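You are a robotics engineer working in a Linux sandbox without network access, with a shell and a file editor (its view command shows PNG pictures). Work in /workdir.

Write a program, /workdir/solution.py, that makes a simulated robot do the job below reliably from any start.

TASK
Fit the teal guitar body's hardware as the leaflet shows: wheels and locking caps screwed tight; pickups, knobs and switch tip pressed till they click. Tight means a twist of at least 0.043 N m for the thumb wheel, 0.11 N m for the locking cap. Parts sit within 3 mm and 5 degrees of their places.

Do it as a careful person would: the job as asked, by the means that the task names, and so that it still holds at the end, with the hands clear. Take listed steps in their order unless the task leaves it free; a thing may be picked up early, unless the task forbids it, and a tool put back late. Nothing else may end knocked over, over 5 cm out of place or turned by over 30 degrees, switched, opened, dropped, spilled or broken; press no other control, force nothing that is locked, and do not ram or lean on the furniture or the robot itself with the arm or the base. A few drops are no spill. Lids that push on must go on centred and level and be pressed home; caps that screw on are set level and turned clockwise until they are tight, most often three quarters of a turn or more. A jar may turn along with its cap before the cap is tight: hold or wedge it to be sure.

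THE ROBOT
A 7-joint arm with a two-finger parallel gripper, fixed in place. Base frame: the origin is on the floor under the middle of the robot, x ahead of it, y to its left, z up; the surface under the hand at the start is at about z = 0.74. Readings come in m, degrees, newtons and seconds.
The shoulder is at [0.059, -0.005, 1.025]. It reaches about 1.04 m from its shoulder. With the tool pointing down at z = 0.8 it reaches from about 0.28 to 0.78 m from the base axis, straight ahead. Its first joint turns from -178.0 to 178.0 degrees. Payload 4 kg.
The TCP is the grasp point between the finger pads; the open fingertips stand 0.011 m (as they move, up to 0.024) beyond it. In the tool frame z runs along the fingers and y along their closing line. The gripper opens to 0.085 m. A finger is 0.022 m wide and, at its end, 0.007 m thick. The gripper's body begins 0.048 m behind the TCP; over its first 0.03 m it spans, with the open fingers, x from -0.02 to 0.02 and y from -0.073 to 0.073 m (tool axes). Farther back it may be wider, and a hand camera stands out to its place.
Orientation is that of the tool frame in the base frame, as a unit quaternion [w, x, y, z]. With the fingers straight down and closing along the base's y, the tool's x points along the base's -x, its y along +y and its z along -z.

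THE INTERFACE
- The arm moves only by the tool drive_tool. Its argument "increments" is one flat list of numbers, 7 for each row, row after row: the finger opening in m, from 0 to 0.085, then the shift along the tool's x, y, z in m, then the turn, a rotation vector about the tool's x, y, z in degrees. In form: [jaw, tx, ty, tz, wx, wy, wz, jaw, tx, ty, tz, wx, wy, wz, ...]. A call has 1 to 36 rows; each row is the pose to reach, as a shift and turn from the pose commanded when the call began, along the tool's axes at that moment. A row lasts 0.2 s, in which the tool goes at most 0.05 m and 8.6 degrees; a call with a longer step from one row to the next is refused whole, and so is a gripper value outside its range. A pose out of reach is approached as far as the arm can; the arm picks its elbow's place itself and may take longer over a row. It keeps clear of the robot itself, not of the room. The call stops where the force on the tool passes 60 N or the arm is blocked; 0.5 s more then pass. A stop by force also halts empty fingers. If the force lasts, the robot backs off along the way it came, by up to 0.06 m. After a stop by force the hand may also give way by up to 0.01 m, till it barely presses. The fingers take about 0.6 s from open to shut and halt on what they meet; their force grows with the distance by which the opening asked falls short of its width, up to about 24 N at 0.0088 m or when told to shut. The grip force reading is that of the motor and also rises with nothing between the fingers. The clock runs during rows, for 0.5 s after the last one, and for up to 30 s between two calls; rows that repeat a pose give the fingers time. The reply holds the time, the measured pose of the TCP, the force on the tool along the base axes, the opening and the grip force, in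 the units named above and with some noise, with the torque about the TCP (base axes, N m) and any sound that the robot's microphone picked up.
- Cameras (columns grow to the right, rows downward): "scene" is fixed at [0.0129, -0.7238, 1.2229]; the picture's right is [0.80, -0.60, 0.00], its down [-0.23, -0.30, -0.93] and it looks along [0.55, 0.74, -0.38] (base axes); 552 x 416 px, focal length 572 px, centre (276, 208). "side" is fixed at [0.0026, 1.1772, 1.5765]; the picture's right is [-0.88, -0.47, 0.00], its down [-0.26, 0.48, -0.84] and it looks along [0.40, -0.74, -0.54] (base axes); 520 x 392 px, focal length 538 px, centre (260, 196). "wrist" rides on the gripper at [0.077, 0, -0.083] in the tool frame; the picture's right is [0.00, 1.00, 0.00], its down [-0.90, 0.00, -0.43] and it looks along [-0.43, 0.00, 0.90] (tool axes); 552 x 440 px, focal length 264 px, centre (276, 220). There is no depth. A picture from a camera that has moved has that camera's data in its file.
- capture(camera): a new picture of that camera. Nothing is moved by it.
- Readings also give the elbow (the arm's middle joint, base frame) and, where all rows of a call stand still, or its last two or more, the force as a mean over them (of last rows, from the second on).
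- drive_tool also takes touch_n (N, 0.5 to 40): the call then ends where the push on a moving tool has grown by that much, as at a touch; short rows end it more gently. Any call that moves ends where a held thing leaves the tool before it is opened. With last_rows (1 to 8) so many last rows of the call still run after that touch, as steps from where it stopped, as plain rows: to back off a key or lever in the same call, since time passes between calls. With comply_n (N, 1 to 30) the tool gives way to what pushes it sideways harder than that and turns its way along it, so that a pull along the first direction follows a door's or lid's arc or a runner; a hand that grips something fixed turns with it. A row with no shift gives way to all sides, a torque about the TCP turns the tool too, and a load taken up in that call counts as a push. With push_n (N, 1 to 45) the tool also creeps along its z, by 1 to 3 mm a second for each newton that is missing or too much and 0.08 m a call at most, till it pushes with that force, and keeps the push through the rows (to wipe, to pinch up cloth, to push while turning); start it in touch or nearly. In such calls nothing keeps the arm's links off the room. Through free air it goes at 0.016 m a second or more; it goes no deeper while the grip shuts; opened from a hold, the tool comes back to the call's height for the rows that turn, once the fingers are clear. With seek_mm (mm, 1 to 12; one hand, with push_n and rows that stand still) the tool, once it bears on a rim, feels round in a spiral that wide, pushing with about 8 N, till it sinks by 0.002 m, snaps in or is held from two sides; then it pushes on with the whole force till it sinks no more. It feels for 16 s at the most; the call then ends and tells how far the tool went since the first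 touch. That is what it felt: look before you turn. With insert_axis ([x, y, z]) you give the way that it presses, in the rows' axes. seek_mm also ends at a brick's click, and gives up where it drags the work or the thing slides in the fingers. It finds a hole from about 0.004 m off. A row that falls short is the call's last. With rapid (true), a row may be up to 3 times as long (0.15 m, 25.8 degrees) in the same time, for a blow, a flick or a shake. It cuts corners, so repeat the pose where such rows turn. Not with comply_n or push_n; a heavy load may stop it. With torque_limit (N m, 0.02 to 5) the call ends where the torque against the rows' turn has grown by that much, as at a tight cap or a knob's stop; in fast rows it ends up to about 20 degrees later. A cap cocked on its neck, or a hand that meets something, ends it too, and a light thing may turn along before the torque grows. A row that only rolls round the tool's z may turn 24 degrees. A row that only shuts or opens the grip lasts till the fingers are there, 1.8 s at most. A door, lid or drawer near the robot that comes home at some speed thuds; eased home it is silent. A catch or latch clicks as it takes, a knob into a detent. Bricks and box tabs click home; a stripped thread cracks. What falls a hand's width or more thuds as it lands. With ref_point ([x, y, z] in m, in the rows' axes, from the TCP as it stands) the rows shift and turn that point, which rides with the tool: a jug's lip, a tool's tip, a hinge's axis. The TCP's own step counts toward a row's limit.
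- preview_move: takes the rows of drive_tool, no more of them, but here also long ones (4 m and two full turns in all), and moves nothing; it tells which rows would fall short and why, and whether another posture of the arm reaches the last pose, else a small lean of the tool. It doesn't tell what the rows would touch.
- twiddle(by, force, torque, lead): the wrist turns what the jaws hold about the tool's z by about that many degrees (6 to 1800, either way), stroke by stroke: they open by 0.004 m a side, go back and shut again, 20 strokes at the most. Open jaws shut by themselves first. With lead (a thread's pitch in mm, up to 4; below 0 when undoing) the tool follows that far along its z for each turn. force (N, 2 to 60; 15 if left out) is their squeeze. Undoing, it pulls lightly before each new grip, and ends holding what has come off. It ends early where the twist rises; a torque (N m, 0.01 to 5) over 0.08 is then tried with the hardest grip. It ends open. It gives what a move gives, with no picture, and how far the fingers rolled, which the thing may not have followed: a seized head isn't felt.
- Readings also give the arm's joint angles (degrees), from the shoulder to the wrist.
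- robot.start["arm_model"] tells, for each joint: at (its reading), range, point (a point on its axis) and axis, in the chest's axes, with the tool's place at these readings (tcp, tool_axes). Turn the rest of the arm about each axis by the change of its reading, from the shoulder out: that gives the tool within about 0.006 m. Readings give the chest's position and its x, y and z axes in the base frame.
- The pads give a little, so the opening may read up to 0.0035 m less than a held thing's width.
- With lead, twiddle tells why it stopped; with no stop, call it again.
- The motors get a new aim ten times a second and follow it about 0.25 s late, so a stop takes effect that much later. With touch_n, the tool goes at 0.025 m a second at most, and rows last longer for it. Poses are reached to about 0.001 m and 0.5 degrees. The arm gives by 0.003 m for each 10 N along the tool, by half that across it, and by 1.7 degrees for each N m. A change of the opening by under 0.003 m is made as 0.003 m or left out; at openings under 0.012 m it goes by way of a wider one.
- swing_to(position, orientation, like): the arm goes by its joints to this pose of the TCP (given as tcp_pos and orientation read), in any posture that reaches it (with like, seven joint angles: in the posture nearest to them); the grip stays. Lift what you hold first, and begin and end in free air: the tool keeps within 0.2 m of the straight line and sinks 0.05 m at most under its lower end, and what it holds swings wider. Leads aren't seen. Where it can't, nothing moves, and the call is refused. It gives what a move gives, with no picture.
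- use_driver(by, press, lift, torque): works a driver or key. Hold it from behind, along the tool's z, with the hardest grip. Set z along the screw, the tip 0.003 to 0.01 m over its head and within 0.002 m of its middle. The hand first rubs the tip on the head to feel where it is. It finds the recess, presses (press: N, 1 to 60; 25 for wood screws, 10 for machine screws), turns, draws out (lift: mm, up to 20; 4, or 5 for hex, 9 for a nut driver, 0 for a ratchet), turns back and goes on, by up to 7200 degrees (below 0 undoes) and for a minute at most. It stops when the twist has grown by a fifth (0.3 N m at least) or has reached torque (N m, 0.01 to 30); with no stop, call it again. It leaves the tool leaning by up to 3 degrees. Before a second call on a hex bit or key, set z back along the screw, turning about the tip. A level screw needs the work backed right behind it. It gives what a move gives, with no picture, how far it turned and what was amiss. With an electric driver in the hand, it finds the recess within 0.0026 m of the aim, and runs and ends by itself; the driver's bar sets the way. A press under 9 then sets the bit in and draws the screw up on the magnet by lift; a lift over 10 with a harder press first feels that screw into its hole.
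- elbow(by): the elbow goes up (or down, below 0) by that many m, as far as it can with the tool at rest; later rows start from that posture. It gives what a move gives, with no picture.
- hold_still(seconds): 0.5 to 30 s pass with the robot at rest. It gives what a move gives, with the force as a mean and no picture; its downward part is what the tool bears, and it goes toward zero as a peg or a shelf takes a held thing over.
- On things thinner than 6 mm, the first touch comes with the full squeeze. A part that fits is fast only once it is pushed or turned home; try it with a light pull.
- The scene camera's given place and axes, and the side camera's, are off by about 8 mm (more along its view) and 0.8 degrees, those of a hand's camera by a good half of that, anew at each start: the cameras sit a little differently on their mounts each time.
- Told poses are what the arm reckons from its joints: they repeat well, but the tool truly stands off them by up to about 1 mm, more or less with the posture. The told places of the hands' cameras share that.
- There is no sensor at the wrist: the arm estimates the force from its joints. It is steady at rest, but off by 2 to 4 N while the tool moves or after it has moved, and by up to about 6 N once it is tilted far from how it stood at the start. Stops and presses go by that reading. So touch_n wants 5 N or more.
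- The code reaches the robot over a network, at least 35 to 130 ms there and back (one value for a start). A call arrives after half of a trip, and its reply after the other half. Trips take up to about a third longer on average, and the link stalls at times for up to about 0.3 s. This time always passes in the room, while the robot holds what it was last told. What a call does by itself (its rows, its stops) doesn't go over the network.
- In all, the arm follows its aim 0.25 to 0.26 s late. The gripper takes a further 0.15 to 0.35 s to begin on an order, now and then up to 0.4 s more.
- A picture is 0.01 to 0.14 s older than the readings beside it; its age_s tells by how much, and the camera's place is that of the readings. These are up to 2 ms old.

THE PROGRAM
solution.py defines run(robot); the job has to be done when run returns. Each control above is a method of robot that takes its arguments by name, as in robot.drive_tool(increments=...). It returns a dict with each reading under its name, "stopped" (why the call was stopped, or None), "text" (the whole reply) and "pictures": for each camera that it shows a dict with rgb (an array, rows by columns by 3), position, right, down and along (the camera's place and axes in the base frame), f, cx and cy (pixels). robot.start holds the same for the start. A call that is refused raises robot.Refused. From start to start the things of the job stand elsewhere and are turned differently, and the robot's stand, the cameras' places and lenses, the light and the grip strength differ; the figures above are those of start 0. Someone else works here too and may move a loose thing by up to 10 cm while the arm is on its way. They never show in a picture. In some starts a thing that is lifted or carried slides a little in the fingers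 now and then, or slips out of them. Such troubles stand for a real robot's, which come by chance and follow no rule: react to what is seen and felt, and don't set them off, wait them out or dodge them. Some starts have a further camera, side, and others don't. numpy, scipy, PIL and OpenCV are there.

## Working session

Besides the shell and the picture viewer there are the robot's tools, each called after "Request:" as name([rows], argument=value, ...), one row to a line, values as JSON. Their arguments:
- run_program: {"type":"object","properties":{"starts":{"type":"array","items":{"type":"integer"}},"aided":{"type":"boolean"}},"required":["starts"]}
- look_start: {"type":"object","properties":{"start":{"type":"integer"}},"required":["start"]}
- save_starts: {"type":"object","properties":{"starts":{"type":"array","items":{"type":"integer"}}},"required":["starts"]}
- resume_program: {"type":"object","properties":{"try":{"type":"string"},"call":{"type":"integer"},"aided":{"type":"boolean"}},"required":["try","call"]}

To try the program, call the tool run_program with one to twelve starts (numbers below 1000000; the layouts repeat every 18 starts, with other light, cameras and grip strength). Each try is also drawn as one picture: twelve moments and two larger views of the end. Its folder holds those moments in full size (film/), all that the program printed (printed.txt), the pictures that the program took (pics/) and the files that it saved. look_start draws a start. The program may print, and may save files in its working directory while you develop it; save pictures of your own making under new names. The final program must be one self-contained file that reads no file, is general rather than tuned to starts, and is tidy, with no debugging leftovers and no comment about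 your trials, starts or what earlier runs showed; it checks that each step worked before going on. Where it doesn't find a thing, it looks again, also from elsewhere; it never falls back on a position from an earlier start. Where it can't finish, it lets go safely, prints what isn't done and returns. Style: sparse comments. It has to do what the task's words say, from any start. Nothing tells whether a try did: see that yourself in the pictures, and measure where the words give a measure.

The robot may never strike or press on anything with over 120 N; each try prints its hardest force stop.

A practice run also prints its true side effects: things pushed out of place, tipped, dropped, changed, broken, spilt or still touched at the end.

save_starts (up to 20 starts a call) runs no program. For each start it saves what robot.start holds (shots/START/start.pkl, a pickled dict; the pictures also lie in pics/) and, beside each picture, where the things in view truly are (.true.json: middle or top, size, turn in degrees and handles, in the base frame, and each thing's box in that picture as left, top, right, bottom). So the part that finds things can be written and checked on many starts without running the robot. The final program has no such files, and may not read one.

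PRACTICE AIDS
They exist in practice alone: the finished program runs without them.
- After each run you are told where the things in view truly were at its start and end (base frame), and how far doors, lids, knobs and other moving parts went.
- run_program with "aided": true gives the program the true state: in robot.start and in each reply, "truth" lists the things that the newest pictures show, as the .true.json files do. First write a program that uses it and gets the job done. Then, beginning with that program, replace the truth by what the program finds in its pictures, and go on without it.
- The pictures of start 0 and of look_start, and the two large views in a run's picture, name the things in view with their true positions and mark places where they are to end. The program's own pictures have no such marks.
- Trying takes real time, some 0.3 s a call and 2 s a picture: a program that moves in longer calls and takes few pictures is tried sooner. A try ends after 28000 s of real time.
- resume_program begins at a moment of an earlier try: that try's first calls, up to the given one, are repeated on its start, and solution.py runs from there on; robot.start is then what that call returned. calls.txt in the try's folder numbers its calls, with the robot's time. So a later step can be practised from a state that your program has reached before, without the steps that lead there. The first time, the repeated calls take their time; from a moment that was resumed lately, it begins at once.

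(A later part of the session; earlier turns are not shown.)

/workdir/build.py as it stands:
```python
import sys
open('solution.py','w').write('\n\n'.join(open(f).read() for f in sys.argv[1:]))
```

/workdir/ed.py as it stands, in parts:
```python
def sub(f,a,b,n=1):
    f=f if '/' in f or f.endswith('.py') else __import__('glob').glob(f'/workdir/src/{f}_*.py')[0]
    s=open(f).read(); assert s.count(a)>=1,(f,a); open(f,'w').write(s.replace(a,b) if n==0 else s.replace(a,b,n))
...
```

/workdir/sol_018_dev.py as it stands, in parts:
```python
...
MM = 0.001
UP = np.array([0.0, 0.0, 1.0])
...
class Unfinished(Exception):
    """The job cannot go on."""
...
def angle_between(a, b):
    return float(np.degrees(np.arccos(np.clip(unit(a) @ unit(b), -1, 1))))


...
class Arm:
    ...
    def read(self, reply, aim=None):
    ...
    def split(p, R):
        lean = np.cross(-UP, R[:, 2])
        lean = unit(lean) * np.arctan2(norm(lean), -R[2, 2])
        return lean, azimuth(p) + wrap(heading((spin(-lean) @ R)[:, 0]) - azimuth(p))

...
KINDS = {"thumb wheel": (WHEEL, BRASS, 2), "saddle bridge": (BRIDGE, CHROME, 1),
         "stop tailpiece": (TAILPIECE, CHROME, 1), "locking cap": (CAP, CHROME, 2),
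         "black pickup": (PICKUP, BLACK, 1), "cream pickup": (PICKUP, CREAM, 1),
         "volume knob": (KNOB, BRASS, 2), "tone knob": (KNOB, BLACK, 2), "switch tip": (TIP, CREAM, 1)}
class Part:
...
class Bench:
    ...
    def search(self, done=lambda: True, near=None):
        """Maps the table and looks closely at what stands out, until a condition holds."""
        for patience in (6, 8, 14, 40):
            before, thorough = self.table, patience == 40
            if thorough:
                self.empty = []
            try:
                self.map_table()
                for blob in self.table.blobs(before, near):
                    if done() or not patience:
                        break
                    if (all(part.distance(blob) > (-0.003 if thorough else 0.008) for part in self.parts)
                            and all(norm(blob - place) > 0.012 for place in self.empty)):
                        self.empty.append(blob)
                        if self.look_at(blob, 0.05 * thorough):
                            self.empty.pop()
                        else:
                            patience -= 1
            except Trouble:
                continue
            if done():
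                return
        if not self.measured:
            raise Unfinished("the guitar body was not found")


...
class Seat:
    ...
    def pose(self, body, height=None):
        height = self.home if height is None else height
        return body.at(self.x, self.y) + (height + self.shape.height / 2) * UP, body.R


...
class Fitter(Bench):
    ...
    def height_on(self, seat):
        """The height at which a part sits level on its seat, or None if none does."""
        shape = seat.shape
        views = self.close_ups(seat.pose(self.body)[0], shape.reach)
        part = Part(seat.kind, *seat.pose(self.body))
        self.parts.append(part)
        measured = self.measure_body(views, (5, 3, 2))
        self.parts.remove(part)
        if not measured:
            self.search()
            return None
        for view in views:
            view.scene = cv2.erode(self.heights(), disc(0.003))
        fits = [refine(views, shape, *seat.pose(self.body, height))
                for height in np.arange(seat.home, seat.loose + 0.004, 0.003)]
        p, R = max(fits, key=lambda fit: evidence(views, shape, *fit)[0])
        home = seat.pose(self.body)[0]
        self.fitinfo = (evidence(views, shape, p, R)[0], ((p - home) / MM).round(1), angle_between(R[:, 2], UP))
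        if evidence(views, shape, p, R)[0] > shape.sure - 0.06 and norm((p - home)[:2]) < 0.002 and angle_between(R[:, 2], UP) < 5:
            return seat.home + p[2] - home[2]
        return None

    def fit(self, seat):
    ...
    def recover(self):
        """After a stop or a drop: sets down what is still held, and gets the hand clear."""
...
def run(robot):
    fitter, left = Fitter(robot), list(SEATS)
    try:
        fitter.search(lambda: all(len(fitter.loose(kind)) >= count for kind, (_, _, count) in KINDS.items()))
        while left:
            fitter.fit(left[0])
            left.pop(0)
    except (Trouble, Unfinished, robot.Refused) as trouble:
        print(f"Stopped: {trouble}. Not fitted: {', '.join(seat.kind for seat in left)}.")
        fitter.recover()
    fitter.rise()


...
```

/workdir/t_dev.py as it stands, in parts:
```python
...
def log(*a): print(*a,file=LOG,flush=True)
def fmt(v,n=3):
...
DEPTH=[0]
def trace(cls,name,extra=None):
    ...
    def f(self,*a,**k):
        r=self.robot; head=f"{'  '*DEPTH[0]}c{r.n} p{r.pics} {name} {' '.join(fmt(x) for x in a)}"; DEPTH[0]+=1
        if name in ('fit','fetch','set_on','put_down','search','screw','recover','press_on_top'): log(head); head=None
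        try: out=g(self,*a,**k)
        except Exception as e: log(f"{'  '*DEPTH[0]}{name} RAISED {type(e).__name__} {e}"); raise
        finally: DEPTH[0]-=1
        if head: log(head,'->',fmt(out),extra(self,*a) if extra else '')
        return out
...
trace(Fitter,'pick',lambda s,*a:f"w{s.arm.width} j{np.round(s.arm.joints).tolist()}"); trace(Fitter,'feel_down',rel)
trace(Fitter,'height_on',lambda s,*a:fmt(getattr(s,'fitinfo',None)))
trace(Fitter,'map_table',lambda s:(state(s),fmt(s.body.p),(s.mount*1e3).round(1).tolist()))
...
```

```bash
cd /workdir && sed -n 122,142p src/f_match.py; ls runs | tr '\n' ' '; echo; ls runs/018_start77 | head -30; ls runs/018_start77/pics | head -8; ls runs/018_start77/pics | wc -l; df -h . | tail -1; cat sm.py
```

```text
def underside(views, shape, p, R):
    """How much the lower end looks like the underside; about 1 if it cannot be told.

    Caps and the switch tip have their bore there, the others the wider mouth of a through hole.
    """
    bores, radius = ((0.041, -0.041), 0.0032) if shape is TAILPIECE else ((0,), 0.0025)
    blind, seen = shape in (CAP, TIP), [(0.25, 1.0)]
    radii = np.linspace(0.02, 0.26, 13) * shape.width if blind else np.linspace(0.6, 1.8, 13) * radius
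    spots = lifted(np.vstack([circle(r) for r in radii]))
    for view, y in product(views, bores):
        middle = p + R @ (0, y, -shape.height / 2)
        facing = -unit(view.eye - middle) @ R[:, 2]
        if facing > (0.25 if blind else 0.4) and view.shows(middle[None] - 0.002 * R[:, 2])[0]:
            tone = np.log(view.sample(view.project(middle + spots @ R.T)).sum(1) + 30)
            if blind:
                slope = (spots + UP) @ np.linalg.lstsq(spots + UP, tone, rcond=None)[0]
                seen.append((facing, np.std(tone - slope) / 0.1))
            else:
                tone = tone.reshape(13, -1)
                dark = np.median(np.median(tone[-3:], axis=0) - tone, axis=1)
002_start5 003_start5 004_start5 005_start0 005_start1 005_start2 005_start3 005_start4 005_start5 006_start10 006_start11 006_start12 006_start13 006_start14 006_start15 006_start16 006_start17 006_start6 006_start7 006_start8 006_start9 007_start11 008_start11 009_start18 009_start19 009_start20 009_start21 009_start22 009_start23 010_start28 010_start30 010_start31 010_start34 011_start29 011_start35 012_start11 013_start11 014_start36 014_start37 014_start38 014_start40 014_start46 014_start48 014_start49 014_start52 015_start103 015_start67 015_start85 016_start103 017_start121 017_start56 017_start57 017_start59 017_start60 017_start61 017_start62 017_start63 017_start64 017_start66 017_start68 017_start69 018_start139 018_start72 018_start73 018_start74 018_start77 018_start79 018_start81 018_start83 018_start84 018_start87 018_start88 018_start89 
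calls.txt
film
film.png
log.txt
pics
printed.txt
solution.py
state246.pkl
state291.pkl
state325.pkl
state354.pkl
state383.pkl
state419.pkl
state455.pkl
state483.pkl
state511.pkl
state541.pkl
state569.pkl
state602.pkl
state661.pkl
state78.pkl
000_scene.json
000_scene.png
000_side.json
000_side.png
000_wrist.json
000_wrist.png
006_wrist.json
006_wrist.png
370
/dev/vda        252G   12G   70G  15% /
import sys,re,glob
for run in sorted(glob.glob(f'/workdir/runs/{sys.argv[1]}_start*')):
    L=open(run+'/log.txt').read(); fits=re.findall(r' fit \[',L)
    ev=[]
    n=lambda s:len(re.findall(s,L))
    hs=[(k,h) for k,h in re.findall(r'height_on \[([a-z ]+) [^]]*\] -> (\S+)',L) if h=='None']
    probes=[len(re.findall(r'feel_down.*tool xy',b)) for b in re.split(r' set_on ',L)[1:]]
    print(run.split('/')[-1][4:],L.strip().split('\n')[-1],'| seats',len(fits),'maps',n('map_table'),'looks',n('look_at'),'empty',n(r'look_at.*-> \(\) '),'pickF',n(r'pick .*-> False'),'put',n(r'put_down \n'),'drops',n('!.*left the tool'),'recover',n(r'recover'),'ontop',n('press_on_top'),'hNone',hs,'probes',max(probes or [0]),'|',open(run+'/printed.txt').read().strip()[:150])
```

```bash
cd /workdir && cat runs/018_start77/pics/006_wrist.json; ls runs/018_start77/pics/*.png | head -26 | tr '\n' ' '; python3 - <<'E'
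import cv2,glob,numpy as np
fs=sorted(glob.glob('runs/018_start77/pics/*_wrist.png'))[1:19]
ims=[cv2.resize(cv2.imread(f),None,fx=.5,fy=.5,interpolation=cv2.INTER_AREA) for f in fs]
cv2.imwrite('v/a.png',np.vstack([np.hstack(ims[i:i+6]) for i in (0,6,12)]))
E
```

```text
{"position": [0.28, -0.3121, 1.1105], "right": [-0.8166, -0.5771, 0.0018], "down": [-0.5555, 0.7868, 0.2691], "along": [-0.1567, 0.2187, -0.9632], "f": 264.1, "cx": 276.0, "cy": 220.0, "age_s": 0.035}runs/018_start77/pics/000_scene.png runs/018_start77/pics/000_side.png runs/018_start77/pics/000_wrist.png runs/018_start77/pics/006_wrist.png runs/018_start77/pics/009_wrist.png runs/018_start77/pics/013_wrist.png runs/018_start77/pics/016_wrist.png runs/018_start77/pics/020_wrist.png runs/018_start77/pics/023_wrist.png runs/018_start77/pics/027_wrist.png runs/018_start77/pics/030_wrist.png runs/018_start77/pics/033_wrist.png runs/018_start77/pics/037_wrist.png runs/018_start77/pics/040_wrist.png runs/018_start77/pics/044_wrist.png runs/018_start77/pics/047_wrist.png runs/018_start77/pics/051_wrist.png runs/018_start77/pics/054_wrist.png runs/018_start77/pics/058_wrist.png runs/018_start77/pics/061_wrist.png runs/018_start77/pics/065_wrist.png runs/018_start77/pics/070_wrist.png runs/018_start77/pics/073_wrist.png runs/018_start77/pics/077_wrist.png runs/018_start77/pics/080_wrist.png runs/018_start77/pics/084_wrist.png 
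```

View /workdir/v/a.png

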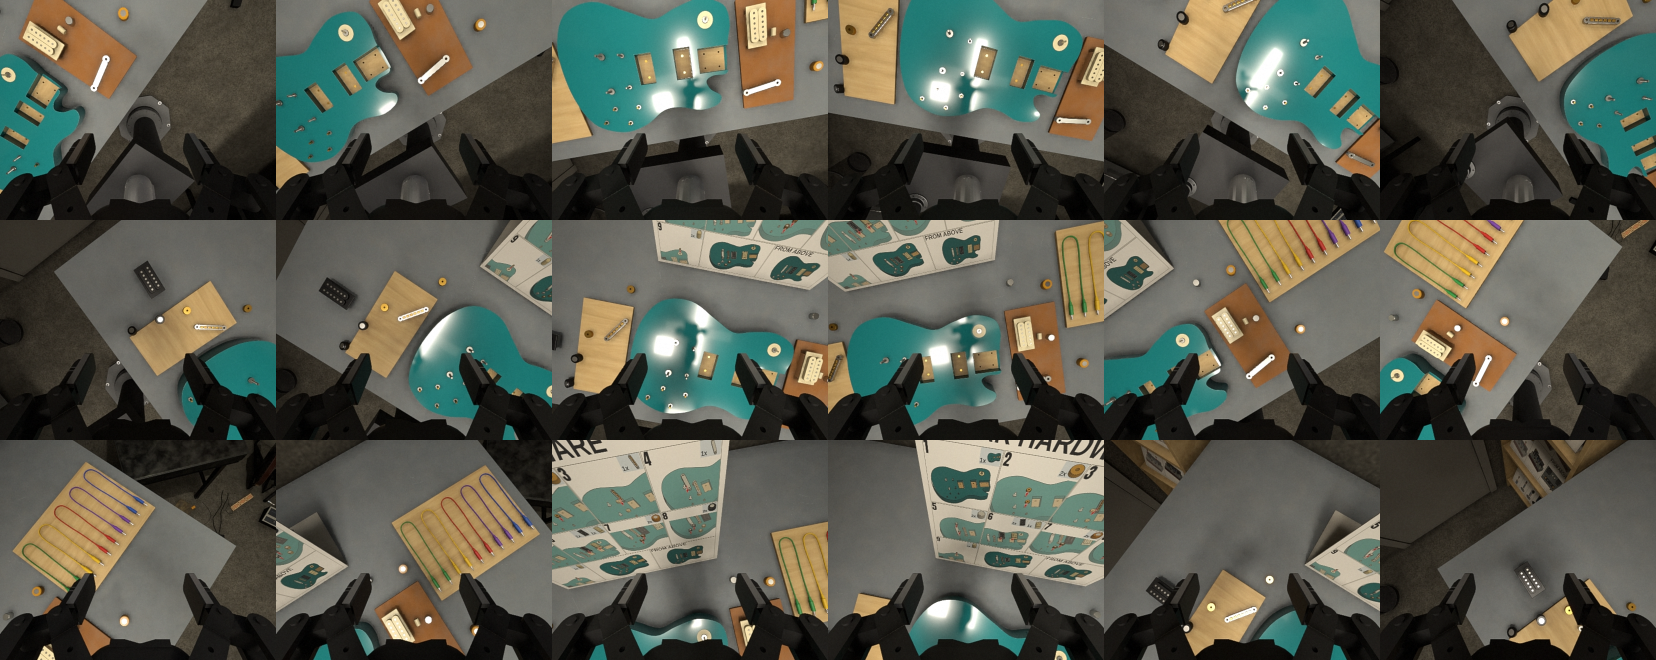

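```bash
cd /workdir && cat > t40.py <<'E'
import cv2,glob,numpy as np,re
runs={}
for d in sorted(glob.glob('runs/01[478]_start*')):
    runs[int(d.split('start')[1])%18]=d
print(sorted(runs))
sift=cv2.SIFT_create(4000)
up=lambda f:cv2.resize(cv2.imread(f),None,fx=2,fy=2,interpolation=cv2.INTER_CUBIC)
ref=up(sorted(glob.glob('runs/018_start77/pics/*_wrist.png'))[9])
m=np.zeros(ref.shape[:2],np.uint8); m[:260,420:]=255
k0,d0=sift.detectAndCompute(ref,m)
out=[]
for L in sorted(runs):
    best=(0,None)
    for f in sorted(glob.glob(runs[L]+'/pics/*_wrist.png'))[8:18]:
        im=up(f); k,d=sift.detectAndCompute(im,None)
        g=[a for a,b in cv2.BFMatcher().knnMatch(d0,d,k=2) if a.distance<.8*b.distance]
        if len(g)<10: continue
        H,i=cv2.findHomography(np.float32([k[a.trainIdx].pt for a in g]),np.float32([k0[a.queryIdx].pt for a in g]),cv2.RANSAC,3)
        if H is None: continue
        w=cv2.warpPerspective(im,H,(1104,300))[70:270,600:1104]
        s=i.sum()*((w.sum(-1)>0).mean()>.93)
        if s>best[0]: best=(s,w)
    w=best[1] if best[1] is not None else np.zeros((200,504,3),np.uint8)
    w=np.ascontiguousarray(cv2.convertScaleAbs(w,alpha=1.5)); cv2.putText(w,str(L),(5,190),0,1,(0,0,255),2); out.append(w)
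while len(out)%3: out.append(0*out[0])
cv2.imwrite('v/a.png',np.vstack([np.hstack(out[i:i+3]) for i in range(0,len(out),3)]))
E
python3 t40.py
```

```text
[0, 1, 2, 3, 4, 5, 6, 7, 8, 9, 10, 11, 12, 13, 14, 15, 16, 17]
```

View /workdir/v/a.png

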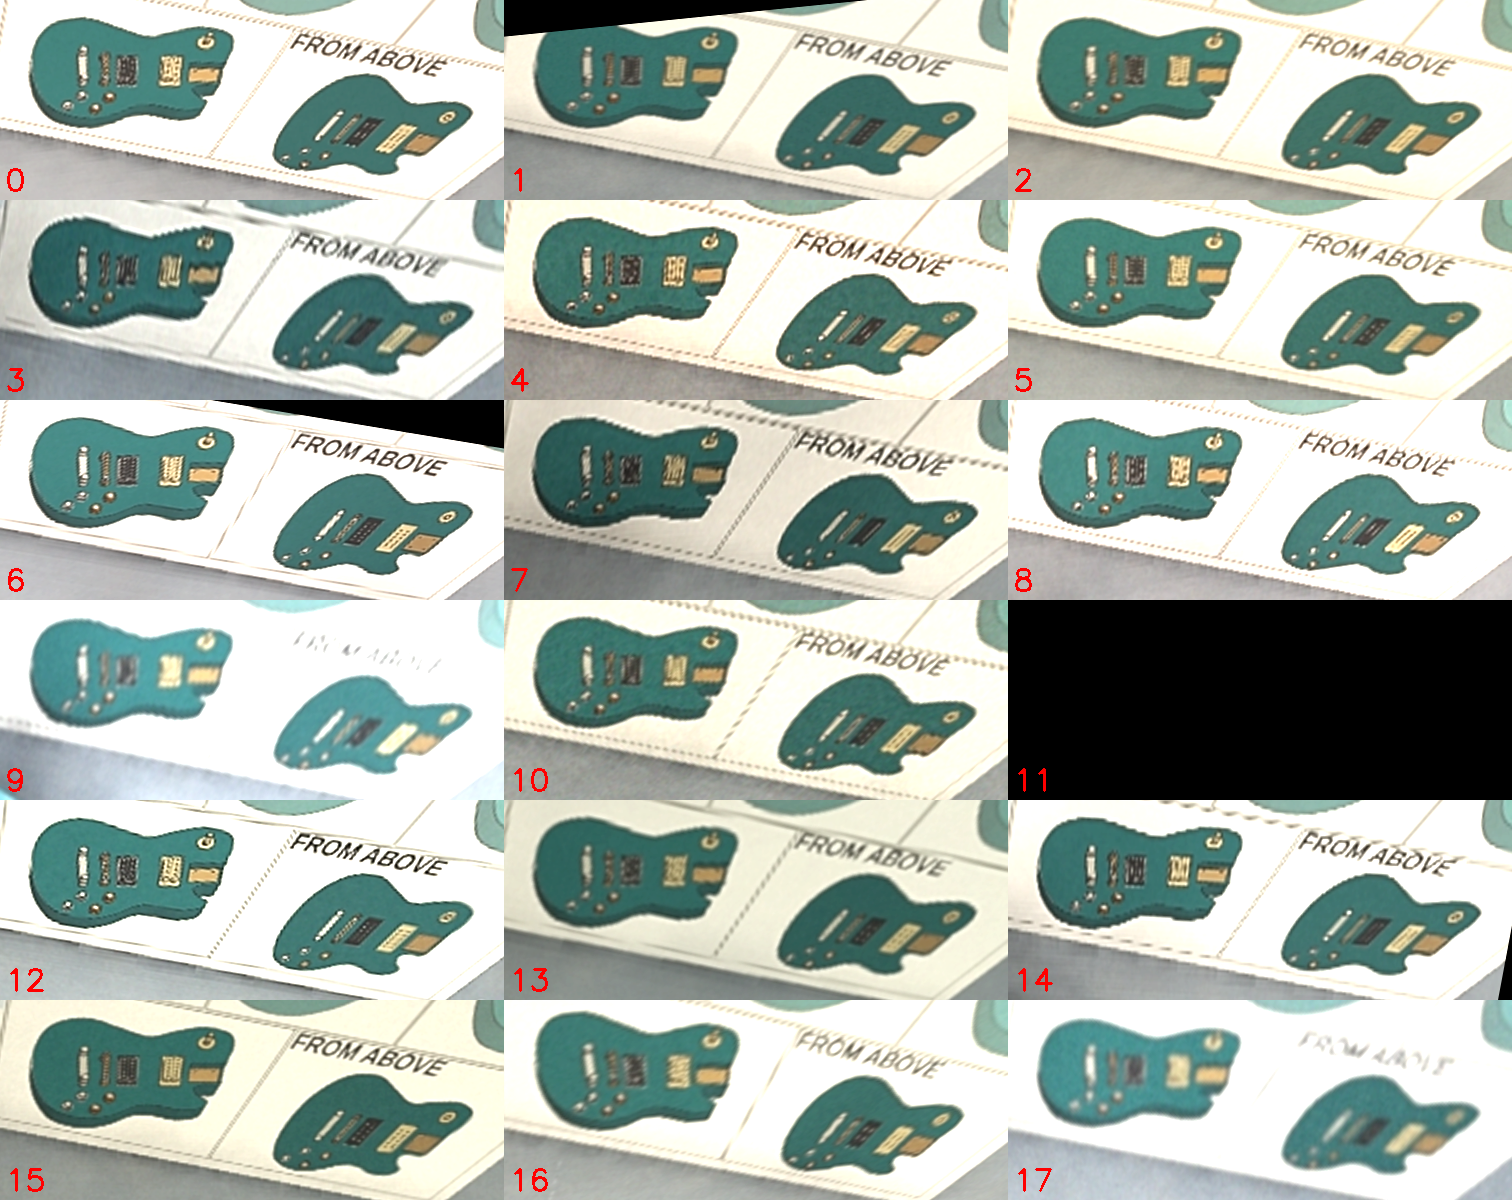

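```bash
cd /workdir && cat ed.py && python3 - <<'E'
from ed import sub
sub('i','''        home = seat.pose(self.body)[0]
        self.fitinfo = (evidence(views, shape, p, R)[0], ((p - home) / MM).round(1), angle_between(R[:, 2], UP))
        if evidence(views, shape, p, R)[0] > shape.sure - 0.06 and norm((p - home)[:2]) < 0.002 and angle_between(R[:, 2], UP) < 5:
            return seat.home + p[2] - home[2]
        return None
''','''        off = p - seat.pose(self.body)[0]
        in_place = norm(off[:2]) < 0.002 and angle_between(R[:, 2], UP) < 5
        return seat.home + off[2] if in_place and evidence(views, shape, p, R)[0] > shape.sure - 0.06 else None
''')
sub('i','''            except Trouble:
                height = None
                self.recover()
''','''            except (Trouble, self.robot.Refused):
                height = None
                self.recover()
''')
sub('i','''    except (Trouble, Unfinished, robot.Refused) as trouble:
''','''    except Exception as trouble:
''')
s=open('t_dev.py').read()
s=s.replace("trace(Fitter,'height_on',lambda s,*a:fmt(getattr(s,'fitinfo',None)))","""EV=[None]; _ev=evidence
def evidence(*a):
    r=_ev(*a); EV[0]=(r[0],a[2],angle_between(a[3][:,2],UP)); return r
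trace(Fitter,'height_on',lambda s,seat:fmt((EV[0][0],((EV[0][1]-seat.pose(s.body)[0])/MM).round(1),EV[0][2])))""")
s=s.replace("""except Exception as e: log(f"{'  '*DEPTH[0]}{name} RAISED {type(e).__name__} {e}"); raise""","""except Exception as e: log(f"{'  '*DEPTH[0]}{name} RAISED {type(e).__name__} {e}",'' if isinstance(e,(Trouble,Unfinished)) else traceback.format_exc()); raise""")
open('t_dev.py','w').write(s)
import cv2,glob,numpy as np
fs=sorted(glob.glob('runs/018_start83/pics/*_wrist.png'))
cv2.imwrite('v/a.png',np.hstack([cv2.resize(cv2.imread(fs[i])[:330],None,fx=1.4,fy=1.4) for i in (15,16)]))
E
python3 build.py src/*.py t_dev.py && python3 -c "import solution"; awk 'length>120' src/*.py
```

```text
def sub(f,a,b,n=1):
    f=f if '/' in f or f.endswith('.py') else __import__('glob').glob(f'/workdir/src/{f}_*.py')[0]
    s=open(f).read(); assert s.count(a)>=1,(f,a); open(f,'w').write(s.replace(a,b) if n==0 else s.replace(a,b,n))
def cut(f,a,b,new):
    f=f if '/' in f or f.endswith('.py') else __import__('glob').glob(f'/workdir/src/{f}_*.py')[0]
    s=open(f).read(); i=s.index(a); j=s.index(b,i) if b else len(s); open(f,'w').write(s[:i]+new+s[j:])
                options += [((share - 0.3) * total, Part(kind, p, R, share)) for kind, (form, colour, _) in KINDS.items()
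    spots = MM * np.array([(x, 0, -back) for x in (0, 4, -4, 8, -8, 12, -12) for back in (-3, -2, -1, 1, 3, 5, 7, 9, 11, 13)])
            part, grasp = max(plans, key=lambda plan: (plan[1] is not None, plan[1] and plan[1].straight, plan[0].score))
```

View /workdir/v/a.png

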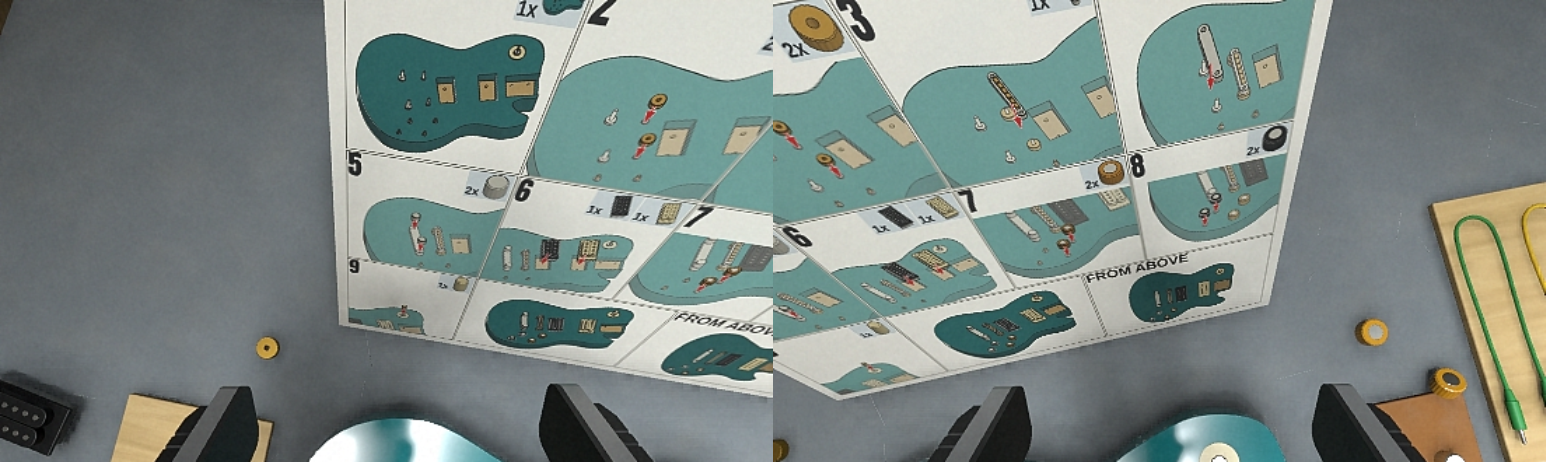

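```bash
cd /workdir && python3 - <<'E'
from ed import sub
sub('f','''                options += [((share - 0.3) * total, Part(kind, p, R, share)) for kind, (form, colour, _) in KINDS.items()
''','''                options += [((share - 0.3) * total, Part(kind, p, R, share))
                            for kind, (form, colour, _) in KINDS.items()
''')
sub('g','''    spots = MM * np.array([(x, 0, -back) for x in (0, 4, -4, 8, -8, 12, -12) for back in (-3, -2, -1, 1, 3, 5, 7, 9, 11, 13)])
''','''    spots = MM * np.array([(x, 0, -back) for x in (0, 4, -4, 8, -8, 12, -12)
                           for back in (-3, -2, -1, 1, 3, 5, 7, 9, 11, 13)])
''')
sub('i','''            part, grasp = max(plans, key=lambda plan: (plan[1] is not None, plan[1] and plan[1].straight, plan[0].score))
            if grasp is None:
                raise Unfinished(f"the {kind} cannot be gripped")
''','''            plans = [(part, grasp) for part, grasp in plans if grasp]
            if not plans:
                raise Unfinished(f"the {kind} cannot be gripped")
            part, grasp = max(plans, key=lambda plan: (plan[1].straight, plan[0].score))
''')
E
python3 build.py src/*.py t_dev.py && python3 -c "import solution"
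```

```text
(no output)
```

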